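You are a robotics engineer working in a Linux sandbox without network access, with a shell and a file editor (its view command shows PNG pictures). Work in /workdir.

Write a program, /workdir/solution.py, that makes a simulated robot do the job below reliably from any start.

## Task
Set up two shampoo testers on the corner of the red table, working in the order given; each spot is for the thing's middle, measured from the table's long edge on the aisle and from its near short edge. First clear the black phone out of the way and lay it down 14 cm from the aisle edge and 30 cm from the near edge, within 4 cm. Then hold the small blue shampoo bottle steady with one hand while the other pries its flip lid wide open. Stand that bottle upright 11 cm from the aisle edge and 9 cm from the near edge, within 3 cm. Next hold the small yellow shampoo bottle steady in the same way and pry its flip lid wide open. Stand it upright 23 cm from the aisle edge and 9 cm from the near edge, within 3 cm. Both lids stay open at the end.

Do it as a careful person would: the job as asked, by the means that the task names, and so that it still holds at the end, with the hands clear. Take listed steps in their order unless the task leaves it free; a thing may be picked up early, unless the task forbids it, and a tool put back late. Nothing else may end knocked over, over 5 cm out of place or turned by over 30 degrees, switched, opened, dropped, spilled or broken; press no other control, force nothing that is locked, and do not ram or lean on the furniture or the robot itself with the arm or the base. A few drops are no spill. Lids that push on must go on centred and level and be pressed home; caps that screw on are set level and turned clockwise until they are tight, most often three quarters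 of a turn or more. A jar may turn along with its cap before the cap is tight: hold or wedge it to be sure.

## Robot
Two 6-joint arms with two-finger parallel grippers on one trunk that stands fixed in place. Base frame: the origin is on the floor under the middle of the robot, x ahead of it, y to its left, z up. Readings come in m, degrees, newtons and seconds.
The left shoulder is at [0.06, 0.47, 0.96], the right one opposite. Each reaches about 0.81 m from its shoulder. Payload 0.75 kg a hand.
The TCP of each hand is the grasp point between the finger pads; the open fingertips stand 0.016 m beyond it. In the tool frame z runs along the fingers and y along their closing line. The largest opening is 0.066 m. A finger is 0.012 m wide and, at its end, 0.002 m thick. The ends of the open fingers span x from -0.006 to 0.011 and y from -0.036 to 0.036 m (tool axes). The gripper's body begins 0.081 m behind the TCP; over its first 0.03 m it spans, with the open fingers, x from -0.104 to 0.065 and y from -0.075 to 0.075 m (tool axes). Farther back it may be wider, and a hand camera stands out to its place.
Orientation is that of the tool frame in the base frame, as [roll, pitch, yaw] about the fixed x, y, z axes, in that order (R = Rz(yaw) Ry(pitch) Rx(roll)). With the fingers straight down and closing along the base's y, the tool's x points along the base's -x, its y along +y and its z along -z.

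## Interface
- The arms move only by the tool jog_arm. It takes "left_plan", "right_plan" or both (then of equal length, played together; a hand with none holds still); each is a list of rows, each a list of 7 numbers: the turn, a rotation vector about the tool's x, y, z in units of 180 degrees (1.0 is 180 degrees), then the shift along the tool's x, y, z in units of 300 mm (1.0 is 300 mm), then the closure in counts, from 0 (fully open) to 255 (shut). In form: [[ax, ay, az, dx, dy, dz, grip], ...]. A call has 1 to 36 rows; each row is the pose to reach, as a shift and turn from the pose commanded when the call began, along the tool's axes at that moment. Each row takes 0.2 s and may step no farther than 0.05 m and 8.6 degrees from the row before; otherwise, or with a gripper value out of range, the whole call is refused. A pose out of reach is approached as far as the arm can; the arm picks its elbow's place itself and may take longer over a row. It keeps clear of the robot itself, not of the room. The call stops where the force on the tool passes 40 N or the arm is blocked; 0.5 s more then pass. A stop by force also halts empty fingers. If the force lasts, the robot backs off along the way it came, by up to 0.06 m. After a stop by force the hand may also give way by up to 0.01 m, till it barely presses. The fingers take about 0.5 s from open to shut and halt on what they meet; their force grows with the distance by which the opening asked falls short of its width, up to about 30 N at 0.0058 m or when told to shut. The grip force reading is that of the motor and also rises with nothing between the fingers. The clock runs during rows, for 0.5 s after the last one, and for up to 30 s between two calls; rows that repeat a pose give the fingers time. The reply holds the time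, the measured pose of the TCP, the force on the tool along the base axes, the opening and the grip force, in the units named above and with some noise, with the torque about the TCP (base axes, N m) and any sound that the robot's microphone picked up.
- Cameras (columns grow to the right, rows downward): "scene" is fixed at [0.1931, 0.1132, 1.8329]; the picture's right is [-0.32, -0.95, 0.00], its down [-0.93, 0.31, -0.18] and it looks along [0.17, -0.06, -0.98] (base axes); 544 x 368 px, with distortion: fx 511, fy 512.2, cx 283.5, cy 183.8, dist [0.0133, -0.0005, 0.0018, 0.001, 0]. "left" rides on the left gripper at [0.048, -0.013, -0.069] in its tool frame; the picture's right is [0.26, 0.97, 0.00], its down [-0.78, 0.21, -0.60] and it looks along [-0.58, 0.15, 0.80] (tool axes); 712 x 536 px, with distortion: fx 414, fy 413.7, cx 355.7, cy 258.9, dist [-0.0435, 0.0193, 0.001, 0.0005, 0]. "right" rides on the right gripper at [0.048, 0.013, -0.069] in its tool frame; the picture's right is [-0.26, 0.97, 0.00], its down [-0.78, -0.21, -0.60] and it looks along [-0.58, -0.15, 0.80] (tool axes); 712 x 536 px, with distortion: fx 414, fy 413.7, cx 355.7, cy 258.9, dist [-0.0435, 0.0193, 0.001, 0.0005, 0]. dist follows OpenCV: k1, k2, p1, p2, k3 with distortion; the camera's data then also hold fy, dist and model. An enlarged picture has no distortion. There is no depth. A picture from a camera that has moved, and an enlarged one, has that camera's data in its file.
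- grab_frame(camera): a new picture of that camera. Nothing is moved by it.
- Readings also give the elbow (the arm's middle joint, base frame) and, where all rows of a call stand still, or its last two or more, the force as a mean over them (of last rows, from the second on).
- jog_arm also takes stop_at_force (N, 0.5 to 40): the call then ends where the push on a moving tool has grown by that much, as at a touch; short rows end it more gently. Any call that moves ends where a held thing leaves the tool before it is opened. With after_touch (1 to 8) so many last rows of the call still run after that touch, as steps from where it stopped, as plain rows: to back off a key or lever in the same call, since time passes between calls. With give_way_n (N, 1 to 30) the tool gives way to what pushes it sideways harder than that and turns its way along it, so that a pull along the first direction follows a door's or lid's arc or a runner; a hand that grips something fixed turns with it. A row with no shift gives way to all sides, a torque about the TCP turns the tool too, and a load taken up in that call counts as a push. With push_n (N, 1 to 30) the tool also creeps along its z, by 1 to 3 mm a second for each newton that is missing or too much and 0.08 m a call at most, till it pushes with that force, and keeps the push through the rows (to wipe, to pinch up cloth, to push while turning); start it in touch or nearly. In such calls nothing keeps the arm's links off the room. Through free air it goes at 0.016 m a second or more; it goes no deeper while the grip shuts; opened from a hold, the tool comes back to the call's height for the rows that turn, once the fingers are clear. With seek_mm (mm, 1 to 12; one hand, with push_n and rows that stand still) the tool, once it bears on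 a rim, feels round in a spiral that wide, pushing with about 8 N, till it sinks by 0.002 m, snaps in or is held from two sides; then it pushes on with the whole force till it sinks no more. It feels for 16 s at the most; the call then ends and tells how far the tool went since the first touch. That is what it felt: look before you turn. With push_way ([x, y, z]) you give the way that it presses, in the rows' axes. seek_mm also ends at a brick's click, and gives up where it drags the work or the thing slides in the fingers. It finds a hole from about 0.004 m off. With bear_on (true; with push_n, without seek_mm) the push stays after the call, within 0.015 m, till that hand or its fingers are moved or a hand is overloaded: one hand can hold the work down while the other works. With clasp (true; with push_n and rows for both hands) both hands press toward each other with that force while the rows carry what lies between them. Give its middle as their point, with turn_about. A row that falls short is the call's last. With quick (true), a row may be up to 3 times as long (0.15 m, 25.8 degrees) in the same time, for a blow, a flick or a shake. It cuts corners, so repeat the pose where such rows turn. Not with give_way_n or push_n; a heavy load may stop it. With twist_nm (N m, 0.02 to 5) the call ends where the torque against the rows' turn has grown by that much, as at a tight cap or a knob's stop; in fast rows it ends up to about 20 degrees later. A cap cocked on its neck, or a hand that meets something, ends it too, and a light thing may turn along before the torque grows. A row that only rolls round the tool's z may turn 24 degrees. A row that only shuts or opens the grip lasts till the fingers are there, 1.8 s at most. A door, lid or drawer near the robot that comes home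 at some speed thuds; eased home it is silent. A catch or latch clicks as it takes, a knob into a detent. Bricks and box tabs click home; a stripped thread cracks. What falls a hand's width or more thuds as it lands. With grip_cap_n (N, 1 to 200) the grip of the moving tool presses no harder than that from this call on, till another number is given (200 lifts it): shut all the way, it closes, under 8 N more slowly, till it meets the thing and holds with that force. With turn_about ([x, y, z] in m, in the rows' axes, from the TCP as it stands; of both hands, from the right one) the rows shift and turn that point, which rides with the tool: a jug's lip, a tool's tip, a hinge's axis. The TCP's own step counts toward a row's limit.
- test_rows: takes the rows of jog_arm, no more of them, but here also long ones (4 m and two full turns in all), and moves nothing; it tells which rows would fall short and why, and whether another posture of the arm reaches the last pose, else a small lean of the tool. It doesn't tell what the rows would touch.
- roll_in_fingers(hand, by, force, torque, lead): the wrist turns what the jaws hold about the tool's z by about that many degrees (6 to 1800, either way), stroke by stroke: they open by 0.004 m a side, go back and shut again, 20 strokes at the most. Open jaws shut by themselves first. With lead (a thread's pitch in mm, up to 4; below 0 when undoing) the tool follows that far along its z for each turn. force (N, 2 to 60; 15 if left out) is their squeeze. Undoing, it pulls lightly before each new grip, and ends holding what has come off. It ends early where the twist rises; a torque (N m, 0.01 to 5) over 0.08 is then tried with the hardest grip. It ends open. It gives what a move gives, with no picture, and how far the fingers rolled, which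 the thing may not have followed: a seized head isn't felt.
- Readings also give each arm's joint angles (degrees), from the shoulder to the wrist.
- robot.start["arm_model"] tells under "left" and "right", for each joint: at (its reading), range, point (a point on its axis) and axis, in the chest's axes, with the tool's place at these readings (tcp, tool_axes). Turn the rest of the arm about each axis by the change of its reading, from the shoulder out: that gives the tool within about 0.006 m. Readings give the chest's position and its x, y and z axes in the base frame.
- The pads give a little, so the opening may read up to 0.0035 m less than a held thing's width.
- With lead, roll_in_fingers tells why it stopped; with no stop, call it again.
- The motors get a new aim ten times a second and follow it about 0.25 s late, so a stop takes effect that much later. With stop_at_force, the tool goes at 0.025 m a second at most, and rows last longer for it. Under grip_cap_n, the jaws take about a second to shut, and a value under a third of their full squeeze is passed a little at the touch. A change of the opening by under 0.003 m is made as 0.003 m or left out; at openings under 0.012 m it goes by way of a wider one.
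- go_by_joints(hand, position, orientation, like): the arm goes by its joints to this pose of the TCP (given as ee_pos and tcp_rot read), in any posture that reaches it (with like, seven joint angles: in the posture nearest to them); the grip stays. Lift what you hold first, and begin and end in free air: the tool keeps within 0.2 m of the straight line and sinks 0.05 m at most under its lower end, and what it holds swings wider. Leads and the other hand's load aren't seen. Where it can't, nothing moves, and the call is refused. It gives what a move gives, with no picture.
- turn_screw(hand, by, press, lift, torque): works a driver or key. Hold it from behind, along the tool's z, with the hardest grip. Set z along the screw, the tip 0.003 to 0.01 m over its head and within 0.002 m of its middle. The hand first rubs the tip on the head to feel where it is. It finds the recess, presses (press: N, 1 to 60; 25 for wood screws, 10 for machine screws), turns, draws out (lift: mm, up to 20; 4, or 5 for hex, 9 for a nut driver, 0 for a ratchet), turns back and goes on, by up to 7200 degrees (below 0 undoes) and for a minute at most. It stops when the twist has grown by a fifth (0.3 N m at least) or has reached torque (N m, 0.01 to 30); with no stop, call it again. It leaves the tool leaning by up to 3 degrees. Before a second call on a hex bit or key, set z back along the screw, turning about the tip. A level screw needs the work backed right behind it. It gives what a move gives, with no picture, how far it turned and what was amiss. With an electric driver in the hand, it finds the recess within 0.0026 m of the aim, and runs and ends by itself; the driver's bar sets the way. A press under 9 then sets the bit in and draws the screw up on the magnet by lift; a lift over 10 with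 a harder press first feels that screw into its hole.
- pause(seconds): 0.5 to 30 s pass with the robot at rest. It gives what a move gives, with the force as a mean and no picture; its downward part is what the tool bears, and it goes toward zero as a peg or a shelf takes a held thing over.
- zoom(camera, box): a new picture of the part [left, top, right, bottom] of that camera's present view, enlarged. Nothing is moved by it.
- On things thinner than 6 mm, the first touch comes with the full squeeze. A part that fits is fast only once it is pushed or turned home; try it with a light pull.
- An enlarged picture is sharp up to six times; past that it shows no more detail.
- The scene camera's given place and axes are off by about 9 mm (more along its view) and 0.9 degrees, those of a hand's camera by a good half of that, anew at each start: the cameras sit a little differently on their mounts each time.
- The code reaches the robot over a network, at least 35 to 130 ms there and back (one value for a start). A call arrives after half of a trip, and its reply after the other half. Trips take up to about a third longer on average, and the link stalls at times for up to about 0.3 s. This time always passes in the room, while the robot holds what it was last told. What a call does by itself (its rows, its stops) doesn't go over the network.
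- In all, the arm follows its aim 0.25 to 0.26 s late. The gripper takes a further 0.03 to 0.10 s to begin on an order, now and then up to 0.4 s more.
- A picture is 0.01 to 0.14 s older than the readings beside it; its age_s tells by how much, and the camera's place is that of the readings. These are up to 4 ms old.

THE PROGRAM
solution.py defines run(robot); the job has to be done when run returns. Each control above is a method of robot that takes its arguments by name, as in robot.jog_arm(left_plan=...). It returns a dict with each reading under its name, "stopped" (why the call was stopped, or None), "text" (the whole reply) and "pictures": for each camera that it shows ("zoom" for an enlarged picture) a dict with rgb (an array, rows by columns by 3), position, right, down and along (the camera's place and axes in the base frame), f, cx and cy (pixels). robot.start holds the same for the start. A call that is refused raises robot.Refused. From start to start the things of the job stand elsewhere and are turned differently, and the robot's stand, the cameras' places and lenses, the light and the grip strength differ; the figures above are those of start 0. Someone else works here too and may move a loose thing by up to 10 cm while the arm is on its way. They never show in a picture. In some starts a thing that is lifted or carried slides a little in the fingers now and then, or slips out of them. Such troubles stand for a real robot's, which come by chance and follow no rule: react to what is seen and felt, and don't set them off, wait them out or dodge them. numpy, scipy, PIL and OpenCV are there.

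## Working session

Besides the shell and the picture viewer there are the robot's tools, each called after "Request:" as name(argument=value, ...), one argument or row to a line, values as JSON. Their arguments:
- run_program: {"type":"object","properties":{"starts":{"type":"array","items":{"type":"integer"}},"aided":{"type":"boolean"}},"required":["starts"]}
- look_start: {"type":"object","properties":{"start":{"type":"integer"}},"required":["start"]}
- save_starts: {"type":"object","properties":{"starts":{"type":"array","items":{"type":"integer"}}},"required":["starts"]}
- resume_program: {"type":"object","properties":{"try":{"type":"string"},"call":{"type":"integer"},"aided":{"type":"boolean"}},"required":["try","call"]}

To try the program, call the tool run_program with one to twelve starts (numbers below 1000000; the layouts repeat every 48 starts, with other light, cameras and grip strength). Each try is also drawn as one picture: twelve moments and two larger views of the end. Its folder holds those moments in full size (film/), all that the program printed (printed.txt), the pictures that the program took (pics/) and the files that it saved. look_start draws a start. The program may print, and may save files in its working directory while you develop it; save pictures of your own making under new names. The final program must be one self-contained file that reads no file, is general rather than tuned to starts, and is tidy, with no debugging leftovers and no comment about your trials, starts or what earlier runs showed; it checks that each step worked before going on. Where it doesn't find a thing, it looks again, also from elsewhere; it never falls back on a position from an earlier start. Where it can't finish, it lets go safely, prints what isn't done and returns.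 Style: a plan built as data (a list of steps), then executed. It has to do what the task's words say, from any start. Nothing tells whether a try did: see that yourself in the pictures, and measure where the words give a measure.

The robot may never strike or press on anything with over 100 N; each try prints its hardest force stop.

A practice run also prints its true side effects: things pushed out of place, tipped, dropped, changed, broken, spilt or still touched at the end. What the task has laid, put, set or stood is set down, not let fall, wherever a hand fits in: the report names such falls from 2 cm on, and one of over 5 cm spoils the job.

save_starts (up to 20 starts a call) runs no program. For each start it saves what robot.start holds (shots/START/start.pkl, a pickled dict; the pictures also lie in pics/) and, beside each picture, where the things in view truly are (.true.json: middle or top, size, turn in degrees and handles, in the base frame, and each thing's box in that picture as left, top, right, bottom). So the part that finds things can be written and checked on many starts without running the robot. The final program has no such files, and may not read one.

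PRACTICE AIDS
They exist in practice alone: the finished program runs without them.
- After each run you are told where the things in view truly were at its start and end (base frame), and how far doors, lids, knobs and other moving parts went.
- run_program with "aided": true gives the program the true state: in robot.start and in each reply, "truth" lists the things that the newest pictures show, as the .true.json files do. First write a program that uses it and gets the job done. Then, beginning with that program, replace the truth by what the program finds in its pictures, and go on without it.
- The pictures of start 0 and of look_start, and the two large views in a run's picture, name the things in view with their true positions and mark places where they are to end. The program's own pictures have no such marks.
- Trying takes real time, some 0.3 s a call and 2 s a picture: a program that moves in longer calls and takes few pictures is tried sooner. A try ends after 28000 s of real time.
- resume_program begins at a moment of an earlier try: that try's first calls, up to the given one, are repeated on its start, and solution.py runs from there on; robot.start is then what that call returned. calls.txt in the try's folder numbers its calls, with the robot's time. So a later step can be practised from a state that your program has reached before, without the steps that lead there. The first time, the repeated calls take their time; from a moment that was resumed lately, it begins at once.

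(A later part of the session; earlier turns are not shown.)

Request:
run_program(
  starts=[6,14,20,21,22,27,28,29,30,31,33,34],
  aided=true,
)

```text
start 6: the program ran to its end; ended at 282 s after 172 calls; force stops 0; side effects: none; picture: runs/018_start6/film.png
truly, at the start (base frame, m): black phone middle [0.451, 0.016, 0.754], turned -35.0 degrees; red table front corner top [0.58, 0.06, 0.75], turned -90.0 degrees; shampoo bottle middle [0.34, 0.119, 0.84], turned -90.0 degrees; blue shampoo flip lid middle [0.34, 0.119, 0.935], turned to -0.0 degrees (shut 0.0, open 150.0); shampoo bottle middle [0.524, 0.179, 0.835], turned -138.0 degrees; yellow shampoo flip lid middle [0.524, 0.179, 0.925], turned to -0.0 degrees (shut 0.0, open 150.0); snack pouch middle [0.47, 0.352, 0.783], turned -90.0 degrees; black phone volume key middle [0.438, 0.064, 0.754], slid to -0.0 (shut 0.0, open 0.001); small snack pouch middle [0.521, 0.349, 0.76], turned -90.0 degrees; black phone side key middle [0.497, 0.016, 0.754], slid to -0.0 (shut 0.0, open 0.001); snack pouch middle [0.436, 0.522, 0.786], turned -89.0 degrees; small snack pouch middle [0.521, 0.519, 0.765], turned -90.0 degrees
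truly, at the end (base frame, m): black phone middle [0.568, 0.043, 0.754], turned -14.0 degrees; red table front corner top [0.58, 0.06, 0.75], turned -90.0 degrees; shampoo bottle middle [0.381, 0.002, 0.84], turned -80.0 degrees; blue shampoo flip lid middle [0.412, 0.007, 0.934], turned to 150.0 degrees (shut 0.0, open 150.0); shampoo bottle middle [0.38, 0.121, 0.835], turned -60.0 degrees; yellow shampoo flip lid middle [0.407, 0.136, 0.924], turned to 149.5 degrees (shut 0.0, open 150.0); snack pouch middle [0.436, 0.522, 0.786], turned -89.0 degrees; snack pouch middle [0.412, 0.7, 0.766], turned -88.0 degrees; small snack pouch middle [0.521, 0.519, 0.765], turned -90.0 degrees; snack pouch middle [0.47, 0.352, 0.783], turned -90.0 degrees; snack pouch middle [0.555, 0.725, 0.827], turned -90.0 degrees; small snack pouch middle [0.521, 0.349, 0.76], turned -90.0 degrees
truly, parts that move: blue shampoo flip lid turns from 0 (shut) to 150 (open) degrees: -0 at the start, -0 to 150 on the way, 150 at the end; yellow shampoo flip lid turns from 0 (shut) to 150 (open) degrees: -0 at the start, -0 to 150 on the way, 149.5 at the end; black phone volume key slides from 0 (shut) to 1 (open) mm: -0 at the start, -0 to -0 on the way, -0 at the end; black phone side key slides from 0 (shut) to 1 (open) mm: -0 at the start, -0 to -0 on the way, -0 at the end; controller small key slides from 0 (shut) to 2 (open) mm: -0 at the start, -0 to -0 on the way, -0 at the end; controller key slides from 0 (shut) to 2 (open) mm: -0 at the start, -0 to -0 on the way, -0 at the end; controller thumb stick turns from -20 (shut) to 20 (open) degrees: 0 at the start, 0 to 0 on the way, 0 at the end
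While trying to stand the yellow bottle at its spot: go_by_joints was refused: it found no way there; nothing moved.
All steps are done.

start 14: the program ran to its end; ended at 296 s after 185 calls; force stops 0; side effects: none; picture: runs/018_start14/film.png
truly, at the start (base frame, m): black phone middle [0.524, 0.122, 0.754], turned -94.0 degrees; red table front corner top [0.58, 0.06, 0.75], turned -90.0 degrees; shampoo bottle middle [0.381, 0.179, 0.84], turned -90.0 degrees; blue shampoo flip lid middle [0.381, 0.179, 0.935], turned to -0.0 degrees (shut 0.0, open 150.0); shampoo bottle middle [0.52, 0.215, 0.835], turned -90.0 degrees; yellow shampoo flip lid middle [0.52, 0.215, 0.925], turned to -0.0 degrees (shut 0.0, open 150.0); snack pouch middle [0.47, 0.352, 0.783], turned -90.0 degrees; small snack pouch middle [0.521, 0.349, 0.76], turned -90.0 degrees; black phone side key middle [0.548, 0.082, 0.754], slid to -0.0 (shut 0.0, open 0.001); snack pouch middle [0.436, 0.522, 0.786], turned -89.0 degrees; black phone volume key middle [0.558, 0.158, 0.754], slid to -0.0 (shut 0.0, open 0.001)
truly, at the end (base frame, m): black phone middle [0.585, 0.038, 0.754], turned -91.0 degrees; red table front corner top [0.58, 0.06, 0.75], turned -90.0 degrees; shampoo bottle middle [0.382, 0.0, 0.84], turned -78.0 degrees; blue shampoo flip lid middle [0.412, 0.007, 0.934], turned to 150.0 degrees (shut 0.0, open 150.0); shampoo bottle middle [0.381, 0.119, 0.835], turned -60.0 degrees; yellow shampoo flip lid middle [0.408, 0.134, 0.924], turned to 150.0 degrees (shut 0.0, open 150.0); snack pouch middle [0.436, 0.522, 0.786], turned -89.0 degrees; snack pouch middle [0.412, 0.7, 0.766], turned -88.0 degrees; small snack pouch middle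 [0.521, 0.519, 0.765], turned -90.0 degrees; snack pouch middle [0.47, 0.352, 0.783], turned -90.0 degrees; snack pouch middle [0.555, 0.725, 0.827], turned -90.0 degrees; small snack pouch middle [0.521, 0.349, 0.76], turned -90.0 degrees
truly, parts that move: blue shampoo flip lid turns from 0 (shut) to 150 (open) degrees: -0 at the start, -0 to 150 on the way, 150 at the end; yellow shampoo flip lid turns from 0 (shut) to 150 (open) degrees: -0 at the start, -0 to 150 on the way, 150 at the end; black phone side key slides from 0 (shut) to 1 (open) mm: -0 at the start, -0 to -0 on the way, -0 at the end; black phone volume key slides from 0 (shut) to 1 (open) mm: -0 at the start, -0 to -0 on the way, -0 at the end; controller small key slides from 0 (shut) to 2 (open) mm: -0 at the start, -0 to -0 on the way, -0 at the end; controller key slides from 0 (shut) to 2 (open) mm: -0 at the start, -0 to -0 on the way, -0 at the end; controller thumb stick turns from -20 (shut) to 20 (open) degrees: 0 at the start, 0 to 0 on the way, 0 at the end
All steps are done.

start 20: the program ran to its end; ended at 303 s after 181 calls; force stops 0; side effects: none; picture: runs/018_start20/film.png
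truly, at the start (base frame, m): black phone middle [0.335, 0.017, 0.754], turned -37.0 degrees; red table front corner top [0.53, 0.06, 0.75], turned -90.0 degrees; shampoo bottle middle [0.41, 0.177, 0.84], turned -90.0 degrees; blue shampoo flip lid middle [0.41, 0.177, 0.935], turned to -0.0 degrees (shut 0.0, open 150.0); shampoo bottle middle [0.5, 0.175, 0.835], turned 120.0 degrees; yellow shampoo flip lid middle [0.5, 0.175, 0.925], turned to -0.0 degrees (shut 0.0, open 150.0); black phone side key middle [0.381, 0.015, 0.754], slid to -0.0 (shut 0.0, open 0.001); snack pouch middle [0.42, 0.352, 0.783], turned -90.0 degrees; black phone volume key middle [0.324, 0.066, 0.754], slid to -0.0 (shut 0.0, open 0.001); small snack pouch middle [0.471, 0.349, 0.76], turned -90.0 degrees; snack pouch middle [0.386, 0.522, 0.786], turned -89.0 degrees; small snack pouch middle [0.471, 0.519, 0.765], turned -90.0 degrees
truly, at the end (base frame, m): black phone middle [0.535, 0.038, 0.754], turned -36.0 degrees; red table front corner top [0.53, 0.06, 0.75], turned -90.0 degrees; shampoo bottle middle [0.332, -0.001, 0.84], turned -71.0 degrees; blue shampoo flip lid middle [0.361, 0.009, 0.934], turned to 150.0 degrees (shut 0.0, open 150.0); shampoo bottle middle [0.329, 0.116, 0.835], turned -60.0 degrees; yellow shampoo flip lid middle [0.356, 0.132, 0.924], turned to 150.0 degrees (shut 0.0, open 150.0); snack pouch middle [0.386, 0.522, 0.786], turned -89.0 degrees; snack pouch middle [0.362, 0.7, 0.766], turned -88.0 degrees; small snack pouch middle [0.471, 0.519, 0.765], turned -90.0 degrees; snack pouch middle [0.42, 0.352, 0.783], turned -90.0 degrees; small snack pouch middle [0.471, 0.349, 0.76], turned -90.0 degrees
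truly, parts that move: blue shampoo flip lid turns from 0 (shut) to 150 (open) degrees: -0 at the start, -0 to 150 on the way, 150 at the end; yellow shampoo flip lid turns from 0 (shut) to 150 (open) degrees: -0 at the start, -0 to 150 on the way, 150 at the end; black phone side key slides from 0 (shut) to 1 (open) mm: -0 at the start, -0 to -0 on the way, -0 at the end; black phone volume key slides from 0 (shut) to 1 (open) mm: -0 at the start, -0 to -0 on the way, -0 at the end; controller small key slides from 0 (shut) to 2 (open) mm: -0 at the start, -0 to -0 on the way, -0 at the end; controller key slides from 0 (shut) to 2 (open) mm: -0 at the start, -0 to -0 on the way, -0 at the end; controller thumb stick turns from -20 (shut) to 20 (open) degrees: 0 at the start, 0 to 0 on the way, 0 at the end
All steps are done.

start 21: the program ran to its end; ended at 262 s after 154 calls; force stops 0; side effects: none; picture: runs/018_start21/film.png
truly, at the start (base frame, m): black phone middle [0.393, 0.026, 0.754], turned 133.0 degrees; red table front corner top [0.58, 0.06, 0.75], turned -90.0 degrees; shampoo bottle middle [0.413, 0.155, 0.84], turned -90.0 degrees; blue shampoo flip lid middle [0.413, 0.155, 0.935], turned to -0.0 degrees (shut 0.0, open 150.0); shampoo bottle middle [0.55, 0.171, 0.835], turned 6.0 degrees; yellow shampoo flip lid middle [0.55, 0.171, 0.925], turned to -0.0 degrees (shut 0.0, open 150.0); black phone side key middle [0.348, 0.036, 0.754], slid to -0.0 (shut 0.0, open 0.001); black phone volume key middle [0.395, -0.024, 0.754], slid to -0.0 (shut 0.0, open 0.001); snack pouch middle [0.47, 0.352, 0.783], turned -90.0 degrees; small snack pouch middle [0.521, 0.349, 0.76], turned -90.0 degrees; snack pouch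 middle [0.436, 0.522, 0.786], turned -89.0 degrees
truly, at the end (base frame, m): black phone middle [0.577, 0.044, 0.754], turned 143.0 degrees; red table front corner top [0.58, 0.06, 0.75], turned -90.0 degrees; shampoo bottle middle [0.381, -0.001, 0.84], turned -80.0 degrees; blue shampoo flip lid middle [0.411, 0.005, 0.934], turned to 150.0 degrees (shut 0.0, open 150.0); shampoo bottle middle [0.379, 0.12, 0.835], turned -60.0 degrees; yellow shampoo flip lid middle [0.406, 0.136, 0.924], turned to 150.0 degrees (shut 0.0, open 150.0); snack pouch middle [0.436, 0.522, 0.786], turned -89.0 degrees; snack pouch middle [0.412, 0.7, 0.766], turned -88.0 degrees; small snack pouch middle [0.521, 0.519, 0.765], turned -90.0 degrees; snack pouch middle [0.47, 0.352, 0.783], turned -90.0 degrees; snack pouch middle [0.555, 0.725, 0.827], turned -90.0 degrees; small snack pouch middle [0.521, 0.349, 0.76], turned -90.0 degrees
truly, parts that move: blue shampoo flip lid turns from 0 (shut) to 150 (open) degrees: -0 at the start, -0 to 150 on the way, 150 at the end; yellow shampoo flip lid turns from 0 (shut) to 150 (open) degrees: -0 at the start, -0 to 150 on the way, 150 at the end; black phone side key slides from 0 (shut) to 1 (open) mm: -0 at the start, -0 to -0 on the way, -0 at the end; black phone volume key slides from 0 (shut) to 1 (open) mm: -0 at the start, -0 to -0 on the way, -0 at the end; controller small key slides from 0 (shut) to 2 (open) mm: -0 at the start, -0 to -0 on the way, -0 at the end; controller key slides from 0 (shut) to 2 (open) mm: -0 at the start, -0 to -0 on the way, -0 at the end; controller thumb stick turns from -20 (shut) to 20 (open) degrees: 0 at the start, 0 to 0 on the way, 0 at the end
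While trying to hold the yellow bottle and pry its lid open: the right hand has no room at the yellow bottle.
All steps are done.

start 22: the program ran to its end; ended at 263 s after 159 calls; force stops 0; side effects: none; picture: runs/018_start22/film.png
truly, at the start (base frame, m): black phone middle [0.35, -0.058, 0.754], turned 70.0 degrees; red table front corner top [0.53, -0.04, 0.75], turned -90.0 degrees; shampoo bottle middle [0.305, 0.051, 0.84], turned -90.0 degrees; blue shampoo flip lid middle [0.305, 0.051, 0.935], turned to -0.0 degrees (shut 0.0, open 150.0); shampoo bottle middle [0.534, 0.063, 0.835], turned -179.0 degrees; yellow shampoo flip lid middle [0.534, 0.063, 0.925], turned to -0.0 degrees (shut 0.0, open 150.0); black phone volume key middle [0.307, -0.083, 0.754], slid to -0.0 (shut 0.0, open 0.001); black phone side key middle [0.339, -0.013, 0.754], slid to -0.0 (shut 0.0, open 0.001); snack pouch middle [0.42, 0.252, 0.783], turned -90.0 degrees; small snack pouch middle [0.471, 0.249, 0.76], turned -90.0 degrees; snack pouch middle [0.386, 0.422, 0.786], turned -89.0 degrees
truly, at the end (base frame, m): black phone middle [0.538, -0.06, 0.754], turned 70.0 degrees; red table front corner top [0.53, -0.04, 0.75], turned -90.0 degrees; shampoo bottle middle [0.331, -0.101, 0.84], turned -79.0 degrees; blue shampoo flip lid middle [0.362, -0.095, 0.934], turned to 150.0 degrees (shut 0.0, open 150.0); shampoo bottle middle [0.332, 0.023, 0.835], turned -70.0 degrees; yellow shampoo flip lid middle [0.361, 0.034, 0.924], turned to 150.0 degrees (shut 0.0, open 150.0); snack pouch middle [0.362, 0.6, 0.766], turned -88.0 degrees; snack pouch middle [0.386, 0.422, 0.786], turned -89.0 degrees; snack pouch middle [0.505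, 0.625, 0.827], turned -90.0 degrees; small snack pouch middle [0.471, 0.419, 0.765], turned -90.0 degrees; snack pouch middle [0.42, 0.252, 0.783], turned -90.0 degrees; snack pouch middle [0.581, 0.821, 0.851], turned -90.0 degrees
truly, parts that move: blue shampoo flip lid turns from 0 (shut) to 150 (open) degrees: -0 at the start, -0 to 150 on the way, 150 at the end; yellow shampoo flip lid turns from 0 (shut) to 150 (open) degrees: -0 at the start, -0 to 150 on the way, 150 at the end; black phone volume key slides from 0 (shut) to 1 (open) mm: -0 at the start, -0 to -0 on the way, -0 at the end; black phone side key slides from 0 (shut) to 1 (open) mm: -0 at the start, -0 to -0 on the way, -0 at the end; controller small key slides from 0 (shut) to 2 (open) mm: -0 at the start, -0 to -0 on the way, -0 at the end; controller key slides from 0 (shut) to 2 (open) mm: -0 at the start, -0 to -0 on the way, -0 at the end; controller thumb stick turns from -20 (shut) to 20 (open) degrees: 0 at the start, 0 to 0 on the way, 0 at the end
All steps are done.

start 27: the program ran to its end; ended at 224 s after 137 calls; force stops 0; side effects: none; picture: runs/018_start27/film.png
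truly, at the start (base frame, m): black phone middle [0.403, -0.086, 0.754], turned -99.0 degrees; red table front corner top [0.53, 0.01, 0.75], turned -90.0 degrees; shampoo bottle middle [0.378, 0.084, 0.84], turned -90.0 degrees; blue shampoo flip lid middle [0.378, 0.084, 0.935], turned to -0.0 degrees (shut 0.0, open 150.0); shampoo bottle middle [0.5, 0.126, 0.835], turned -35.0 degrees; yellow shampoo flip lid middle [0.5, 0.126, 0.925], turned to -0.0 degrees (shut 0.0, open 150.0); snack pouch middle [0.42, 0.302, 0.783], turned -90.0 degrees; small snack pouch middle [0.471, 0.299, 0.76], turned -90.0 degrees; black phone side key middle [0.423, -0.128, 0.754], slid to -0.0 (shut 0.0, open 0.001); black phone volume key middle [0.44, -0.053, 0.754], slid to -0.0 (shut 0.0, open 0.001); snack pouch middle [0.386, 0.472, 0.786], turned -89.0 degrees; small snack pouch middle [0.471, 0.469, 0.765], turned -90.0 degrees
truly, at the end (base frame, m): black phone middle [0.539, -0.013, 0.754], turned -99.0 degrees; red table front corner top [0.53, 0.01, 0.75], turned -90.0 degrees; shampoo bottle middle [0.332, -0.049, 0.84], turned -70.0 degrees; blue shampoo flip lid middle [0.361, -0.038, 0.934], turned to 150.0 degrees (shut 0.0, open 150.0); shampoo bottle middle [0.33, 0.068, 0.835], turned -82.0 degrees; yellow shampoo flip lid middle [0.36, 0.072, 0.924], turned to 150.0 degrees (shut 0.0, open 150.0); snack pouch middle [0.42, 0.302, 0.783], turned -90.0 degrees; small snack pouch middle [0.471, 0.299, 0.76], turned -90.0 degrees
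truly, parts that move: blue shampoo flip lid turns from 0 (shut) to 150 (open) degrees: -0 at the start, -0 to 150 on the way, 150 at the end; yellow shampoo flip lid turns from 0 (shut) to 150 (open) degrees: -0 at the start, -0 to 150 on the way, 150 at the end; black phone side key slides from 0 (shut) to 1 (open) mm: -0 at the start, -0 to -0 on the way, -0 at the end; black phone volume key slides from 0 (shut) to 1 (open) mm: -0 at the start, -0 to -0 on the way, -0 at the end; controller small key slides from 0 (shut) to 2 (open) mm: -0 at the start, -0 to -0 on the way, -0 at the end; controller key slides from 0 (shut) to 2 (open) mm: -0 at the start, -0 to -0 on the way, -0 at the end; controller thumb stick turns from -20 (shut) to 20 (open) degrees: 0 at the start, 0 to 0 on the way, 0 at the end
All steps are done.

start 28: the program ran to its end; ended at 255 s after 157 calls; force stops 0; side effects: none; picture: runs/018_start28/film.png
truly, at the start (base frame, m): black phone middle [0.422, 0.069, 0.754], turned -91.0 degrees; red table front corner top [0.53, 0.06, 0.75], turned -90.0 degrees; shampoo bottle middle [0.294, 0.13, 0.84], turned -90.0 degrees; blue shampoo flip lid middle [0.294, 0.13, 0.935], turned to -0.0 degrees (shut 0.0, open 150.0); shampoo bottle middle [0.411, 0.177, 0.835], turned 52.0 degrees; yellow shampoo flip lid middle [0.411, 0.177, 0.925], turned to -0.0 degrees (shut 0.0, open 150.0); snack pouch middle [0.42, 0.352, 0.783], turned -90.0 degrees; small snack pouch middle [0.471, 0.349, 0.76], turned -90.0 degrees; black phone side key middle [0.447, 0.03, 0.754], slid to -0.0 (shut 0.0, open 0.001); snack pouch middle [0.386, 0.522, 0.786], turned -89.0 degrees; black phone volume key middle [0.455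, 0.106, 0.754], slid to -0.0 (shut 0.0, open 0.001); small snack pouch middle [0.471, 0.519, 0.765], turned -90.0 degrees
truly, at the end (base frame, m): black phone middle [0.536, 0.039, 0.754], turned -92.0 degrees; red table front corner top [0.53, 0.06, 0.75], turned -90.0 degrees; shampoo bottle middle [0.328, 0.007, 0.84], turned -65.0 degrees; blue shampoo flip lid middle [0.356, 0.021, 0.934], turned to 150.0 degrees (shut 0.0, open 150.0); shampoo bottle middle [0.33, 0.12, 0.835], turned -61.0 degrees; yellow shampoo flip lid middle [0.358, 0.135, 0.924], turned to 150.0 degrees (shut 0.0, open 150.0); snack pouch middle [0.386, 0.522, 0.786], turned -89.0 degrees; snack pouch middle [0.362, 0.7, 0.766], turned -88.0 degrees; small snack pouch middle [0.471, 0.519, 0.765], turned -90.0 degrees; snack pouch middle [0.42, 0.352, 0.783], turned -90.0 degrees; small snack pouch middle [0.471, 0.349, 0.76], turned -90.0 degrees
truly, parts that move: blue shampoo flip lid turns from 0 (shut) to 150 (open) degrees: -0 at the start, -0 to 150 on the way, 150 at the end; yellow shampoo flip lid turns from 0 (shut) to 150 (open) degrees: -0 at the start, -0 to 150 on the way, 150 at the end; black phone side key slides from 0 (shut) to 1 (open) mm: -0 at the start, -0 to -0 on the way, -0 at the end; black phone volume key slides from 0 (shut) to 1 (open) mm: -0 at the start, -0 to -0 on the way, -0 at the end; controller small key slides from 0 (shut) to 2 (open) mm: -0 at the start, -0 to -0 on the way, -0 at the end; controller key slides from 0 (shut) to 2 (open) mm: -0 at the start, -0 to -0 on the way, -0 at the end; controller thumb stick turns from -20 (shut) to 20 (open) degrees: 0 at the start, 0 to 0 on the way, 0 at the end
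All steps are done.

start 29: the program ran to its end; ended at 286 s after 177 calls; force stops 0; side effects: none; picture: runs/018_start29/film.png
truly, at the start (base frame, m): black phone middle [0.442, -0.084, 0.754], turned -26.0 degrees; red table front corner top [0.53, -0.04, 0.75], turned -90.0 degrees; shampoo bottle middle [0.292, -0.007, 0.84], turned -90.0 degrees; blue shampoo flip lid middle [0.292, -0.007, 0.935], turned to -0.0 degrees (shut 0.0, open 150.0); shampoo bottle middle [0.386, 0.079, 0.835], turned -81.0 degrees; yellow shampoo flip lid middle [0.386, 0.079, 0.925], turned to -0.0 degrees (shut 0.0, open 150.0); snack pouch middle [0.42, 0.252, 0.783], turned -90.0 degrees; small snack pouch middle [0.471, 0.249, 0.76], turned -90.0 degrees; black phone volume key middle [0.422, -0.038, 0.754], slid to -0.0 (shut 0.0, open 0.001); black phone side key middle [0.488, -0.078, 0.754], slid to -0.0 (shut 0.0, open 0.001); snack pouch middle [0.386, 0.422, 0.786], turned -89.0 degrees; small snack pouch middle [0.471, 0.419, 0.765], turned -90.0 degrees
truly, at the end (base frame, m): black phone middle [0.538, -0.061, 0.754], turned -25.0 degrees; red table front corner top [0.53, -0.04, 0.75], turned -90.0 degrees; shampoo bottle middle [0.333, -0.1, 0.84], turned -60.0 degrees; blue shampoo flip lid middle [0.36, -0.084, 0.934], turned to 150.0 degrees (shut 0.0, open 150.0); shampoo bottle middle [0.329, 0.019, 0.835], turned -81.0 degrees; yellow shampoo flip lid middle [0.36, 0.024, 0.924], turned to 150.0 degrees (shut 0.0, open 150.0); snack pouch middle [0.362, 0.6, 0.766], turned -88.0 degrees; snack pouch middle [0.386, 0.422, 0.786], turned -89.0 degrees; snack pouch middle [0.505, 0.625, 0.827], turned -90.0 degrees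; small snack pouch middle [0.471, 0.419, 0.765], turned -90.0 degrees; snack pouch middle [0.42, 0.252, 0.783], turned -90.0 degrees
truly, parts that move: blue shampoo flip lid turns from 0 (shut) to 150 (open) degrees: -0 at the start, -0 to 150 on the way, 150 at the end; yellow shampoo flip lid turns from 0 (shut) to 150 (open) degrees: -0 at the start, -0 to 150 on the way, 150 at the end; black phone volume key slides from 0 (shut) to 1 (open) mm: -0 at the start, -0 to -0 on the way, -0 at the end; black phone side key slides from 0 (shut) to 1 (open) mm: -0 at the start, -0 to -0 on the way, -0 at the end; controller small key slides from 0 (shut) to 2 (open) mm: -0 at the start, -0 to -0 on the way, -0 at the end; controller key slides from 0 (shut) to 2 (open) mm: -0 at the start, -0 to -0 on the way, -0 at the end; controller thumb stick turns from -20 (shut) to 20 (open) degrees: 0 at the start, 0 to 0 on the way, 0 at the end
All steps are done.

start 30: the program ran to its end; ended at 255 s after 157 calls; force stops 0; side effects: none; picture: runs/018_start30/film.png
truly, at the start (base frame, m): black phone middle [0.37, -0.078, 0.754], turned 78.0 degrees; red table front corner top [0.53, 0.01, 0.75], turned -90.0 degrees; shampoo bottle middle [0.29, 0.107, 0.84], turned -90.0 degrees; blue shampoo flip lid middle [0.29, 0.107, 0.935], turned to -0.0 degrees (shut 0.0, open 150.0); shampoo bottle middle [0.406, 0.098, 0.835], turned 34.0 degrees; yellow shampoo flip lid middle [0.406, 0.098, 0.925], turned to -0.0 degrees (shut 0.0, open 150.0); black phone volume key middle [0.331, -0.108, 0.754], slid to -0.0 (shut 0.0, open 0.001); black phone side key middle [0.353, -0.035, 0.754], slid to -0.0 (shut 0.0, open 0.001); snack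 pouch middle [0.42, 0.302, 0.783], turned -90.0 degrees; small snack pouch middle [0.471, 0.299, 0.76], turned -90.0 degrees; snack pouch middle [0.386, 0.472, 0.786], turned -89.0 degrees
truly, at the end (base frame, m): black phone middle [0.539, -0.014, 0.754], turned 79.0 degrees; red table front corner top [0.53, 0.01, 0.75], turned -90.0 degrees; shampoo bottle middle [0.317, -0.05, 0.84], turned -68.0 degrees; blue shampoo flip lid middle [0.346, -0.039, 0.934], turned to 150.0 degrees (shut 0.0, open 150.0); shampoo bottle middle [0.33, 0.07, 0.835], turned -71.0 degrees; yellow shampoo flip lid middle [0.36, 0.08, 0.924], turned to 150.0 degrees (shut 0.0, open 150.0); snack pouch middle [0.386, 0.472, 0.786], turned -89.0 degrees; snack pouch middle [0.362, 0.65, 0.766], turned -88.0 degrees; snack pouch middle [0.505, 0.675, 0.827], turned -90.0 degrees; small snack pouch middle [0.471, 0.469, 0.765], turned -90.0 degrees; snack pouch middle [0.42, 0.302, 0.783], turned -90.0 degrees; small snack pouch middle [0.471, 0.299, 0.76], turned -90.0 degrees
truly, parts that move: blue shampoo flip lid turns from 0 (shut) to 150 (open) degrees: -0 at the start, -0 to 150 on the way, 150 at the end; yellow shampoo flip lid turns from 0 (shut) to 150 (open) degrees: -0 at the start, -0 to 150 on the way, 150 at the end; black phone volume key slides from 0 (shut) to 1 (open) mm: -0 at the start, -0 to -0 on the way, -0 at the end; black phone side key slides from 0 (shut) to 1 (open) mm: -0 at the start, -0 to -0 on the way, -0 at the end; controller small key slides from 0 (shut) to 2 (open) mm: -0 at the start, -0 to -0 on the way, -0 at the end; controller key slides from 0 (shut) to 2 (open) mm: -0 at the start, -0 to -0 on the way, -0 at the end; controller thumb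 stick turns from -20 (shut) to 20 (open) degrees: 0 at the start, 0 to 0 on the way, 0 at the end
All steps are done.

start 31: the program ran to its end; ended at 262 s after 158 calls; force stops 0; side effects: none; picture: runs/018_start31/film.png
truly, at the start (base frame, m): black phone middle [0.373, -0.067, 0.754], turned -71.0 degrees; red table front corner top [0.53, 0.01, 0.75], turned -90.0 degrees; shampoo bottle middle [0.37, 0.105, 0.84], turned -90.0 degrees; blue shampoo flip lid middle [0.37, 0.105, 0.935], turned to -0.0 degrees (shut 0.0, open 150.0); shampoo bottle middle [0.475, 0.116, 0.835], turned -81.0 degrees; yellow shampoo flip lid middle [0.475, 0.116, 0.925], turned to -0.0 degrees (shut 0.0, open 150.0); snack pouch middle [0.42, 0.302, 0.783], turned -90.0 degrees; black phone volume key middle [0.391, -0.021, 0.754], slid to -0.0 (shut 0.0, open 0.001); black phone side key middle [0.41, -0.095, 0.754], slid to -0.0 (shut 0.0, open 0.001); small snack pouch middle [0.471, 0.299, 0.76], turned -90.0 degrees; snack pouch middle [0.386, 0.472, 0.786], turned -89.0 degrees; small snack pouch middle [0.471, 0.469, 0.765], turned -90.0 degrees
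truly, at the end (base frame, m): black phone middle [0.539, -0.012, 0.754], turned -70.0 degrees; red table front corner top [0.53, 0.01, 0.75], turned -90.0 degrees; shampoo bottle middle [0.329, -0.05, 0.84], turned -79.0 degrees; blue shampoo flip lid middle [0.36, -0.044, 0.934], turned to 150.0 degrees (shut 0.0, open 150.0); shampoo bottle middle [0.33, 0.07, 0.835], turned -81.0 degrees; yellow shampoo flip lid middle [0.361, 0.075, 0.924], turned to 150.0 degrees (shut 0.0, open 150.0); snack pouch middle [0.386, 0.472, 0.786], turned -89.0 degrees; snack pouch middle [0.362, 0.65, 0.766], turned -88.0 degrees; snack pouch middle [0.505, 0.675, 0.827], turned -90.0 degrees; small snack pouch middle [0.471, 0.469, 0.765], turned -90.0 degrees; snack pouch middle [0.42, 0.302, 0.783], turned -90.0 degrees; small snack pouch middle [0.471, 0.299, 0.76], turned -90.0 degrees
truly, parts that move: blue shampoo flip lid turns from 0 (shut) to 150 (open) degrees: -0 at the start, -0 to 150 on the way, 150 at the end; yellow shampoo flip lid turns from 0 (shut) to 150 (open) degrees: -0 at the start, -0 to 150 on the way, 150 at the end; black phone volume key slides from 0 (shut) to 1 (open) mm: -0 at the start, -0 to -0 on the way, -0 at the end; black phone side key slides from 0 (shut) to 1 (open) mm: -0 at the start, -0 to -0 on the way, -0 at the end; controller small key slides from 0 (shut) to 2 (open) mm: -0 at the start, -0 to -0 on the way, -0 at the end; controller key slides from 0 (shut) to 2 (open) mm: -0 at the start, -0 to -0 on the way, -0 at the end; controller thumb stick turns from -20 (shut) to 20 (open) degrees: 0 at the start, 0 to 0 on the way, 0 at the end
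All steps are done.

start 33: the program ran to its end; ended at 243 s after 150 calls; force stops 0; side effects: none; picture: runs/018_start33/film.png
truly, at the start (base frame, m): black phone middle [0.425, -0.009, 0.754], turned -70.0 degrees; red table front corner top [0.53, 0.01, 0.75], turned -90.0 degrees; shampoo bottle middle [0.33, 0.165, 0.84], turned -90.0 degrees; blue shampoo flip lid middle [0.33, 0.165, 0.935], turned to -0.0 degrees (shut 0.0, open 150.0); shampoo bottle middle [0.412, 0.12, 0.835], turned 79.0 degrees; yellow shampoo flip lid middle [0.412, 0.12, 0.925], turned to -0.0 degrees (shut 0.0, open 150.0); black phone side key middle [0.463, -0.036, 0.754], slid to -0.0 (shut 0.0, open 0.001); black phone volume key middle [0.442, 0.038, 0.754], slid to -0.0 (shut 0.0, open 0.001); snack pouch middle [0.42, 0.302, 0.783], turned -90.0 degrees; small snack pouch middle [0.471, 0.299, 0.76], turned -90.0 degrees
truly, at the end (base frame, m): black phone middle [0.52, -0.033, 0.754], turned -67.0 degrees; red table front corner top [0.53, 0.01, 0.75], turned -90.0 degrees; shampoo bottle middle [0.331, -0.05, 0.84], turned -69.0 degrees; blue shampoo flip lid middle [0.36, -0.039, 0.934], turned to 150.0 degrees (shut 0.0, open 150.0); shampoo bottle middle [0.33, 0.069, 0.835], turned -81.0 degrees; yellow shampoo flip lid middle [0.361, 0.074, 0.924], turned to 150.0 degrees (shut 0.0, open 150.0); snack pouch middle [0.386, 0.472, 0.786], turned -89.0 degrees; snack pouch middle [0.362, 0.65, 0.766], turned -88.0 degrees; snack pouch middle [0.505, 0.675, 0.827], turned -90.0 degrees; small snack pouch middle [0.471, 0.469, 0.765], turned -90.0 degrees; snack pouch middle [0.42, 0.302, 0.783], turned -90.0 degrees; small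 snack pouch middle [0.471, 0.299, 0.76], turned -90.0 degrees
truly, parts that move: blue shampoo flip lid turns from 0 (shut) to 150 (open) degrees: -0 at the start, -0 to 150 on the way, 150 at the end; yellow shampoo flip lid turns from 0 (shut) to 150 (open) degrees: -0 at the start, -0 to 150 on the way, 150 at the end; black phone side key slides from 0 (shut) to 1 (open) mm: -0 at the start, -0 to -0 on the way, -0 at the end; black phone volume key slides from 0 (shut) to 1 (open) mm: -0 at the start, -0 to -0 on the way, -0 at the end; controller small key slides from 0 (shut) to 2 (open) mm: -0 at the start, -0 to -0 on the way, -0 at the end; controller key slides from 0 (shut) to 2 (open) mm: -0 at the start, -0 to -0 on the way, -0 at the end; controller thumb stick turns from -20 (shut) to 20 (open) degrees: 0 at the start, 0 to 0 on the way, 0 at the end
While trying to lay the phone at its spot: the phone is not as it was.
All steps are done.

start 34: the program ran to its end; ended at 259 s after 159 calls; force stops 0; side effects: none; picture: runs/018_start34/film.png
truly, at the start (base frame, m): black phone middle [0.422, -0.042, 0.754], turned 91.0 degrees; red table front corner top [0.53, 0.01, 0.75], turned -90.0 degrees; shampoo bottle middle [0.392, 0.109, 0.84], turned -90.0 degrees; blue shampoo flip lid middle [0.392, 0.109, 0.935], turned to -0.0 degrees (shut 0.0, open 150.0); shampoo bottle middle [0.483, 0.111, 0.835], turned 33.0 degrees; yellow shampoo flip lid middle [0.483, 0.111, 0.925], turned to -0.0 degrees (shut 0.0, open 150.0); snack pouch middle [0.42, 0.302, 0.783], turned -90.0 degrees; black phone volume key middle [0.391, -0.081, 0.754], slid to -0.0 (shut 0.0, open 0.001); small snack pouch middle [0.471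, 0.299, 0.76], turned -90.0 degrees; black phone side key middle [0.395, -0.005, 0.754], slid to -0.0 (shut 0.0, open 0.001); snack pouch middle [0.386, 0.472, 0.786], turned -89.0 degrees; small snack pouch middle [0.471, 0.469, 0.765], turned -90.0 degrees
truly, at the end (base frame, m): black phone middle [0.538, -0.015, 0.754], turned 92.0 degrees; red table front corner top [0.53, 0.01, 0.75], turned -90.0 degrees; shampoo bottle middle [0.329, -0.049, 0.84], turned -69.0 degrees; blue shampoo flip lid middle [0.358, -0.038, 0.934], turned to 150.0 degrees (shut 0.0, open 150.0); shampoo bottle middle [0.33, 0.07, 0.835], turned -79.0 degrees; yellow shampoo flip lid middle [0.361, 0.076, 0.924], turned to 150.0 degrees (shut 0.0, open 150.0); snack pouch middle [0.386, 0.472, 0.786], turned -89.0 degrees; small snack pouch middle [0.471, 0.469, 0.765], turned -90.0 degrees; snack pouch middle [0.42, 0.302, 0.783], turned -90.0 degrees; small snack pouch middle [0.471, 0.299, 0.76], turned -90.0 degrees
truly, parts that move: blue shampoo flip lid turns from 0 (shut) to 150 (open) degrees: -0 at the start, -0 to 150 on the way, 150 at the end; yellow shampoo flip lid turns from 0 (shut) to 150 (open) degrees: -0 at the start, -0 to 150 on the way, 150 at the end; black phone volume key slides from 0 (shut) to 1 (open) mm: -0 at the start, -0 to -0 on the way, -0 at the end; black phone side key slides from 0 (shut) to 1 (open) mm: -0 at the start, -0 to -0 on the way, -0 at the end; controller small key slides from 0 (shut) to 2 (open) mm: -0 at the start, -0 to -0 on the way, -0 at the end; controller key slides from 0 (shut) to 2 (open) mm: -0 at the start, -0 to -0 on the way, -0 at the end; controller thumb stick turns from -20 (shut) to 20 (open) degrees: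 0 at the start, 0 to 0 on the way, 0 at the end
All steps are done.
```

```bash
cd /workdir; ls; wc -l src/*.py; ls runs | tail -30; cat dev/build.sh
```

```text
dev
pics
runs
shots
solution.py
src
start0
  199 src/a_head.py
  169 src/b_arm.py
  150 src/c_view.py
  283 src/d_world.py
  319 src/e_plan.py
  332 src/f_job.py
 1452 total
015_start32
015_start41
015_start46
015_start5
016_start10
016_start11
016_start12
016_start13
016_start14
016_start16
016_start17
016_start19
016_start4
016_start6
016_start7
016_start8
017_start17
017_start6
018_start14
018_start20
018_start21
018_start22
018_start27
018_start28
018_start29
018_start30
018_start31
018_start33
018_start34
018_start6
#!/bin/sh
cd /workdir; cat src/[a-f]_*.py > solution.py
[ "$1" = final ] || cat dev/debug.py >> solution.py
[ -n "$2" ] && echo "$2" >> solution.py
python3 -c "import ast;ast.parse(open('solution.py').read())"
```

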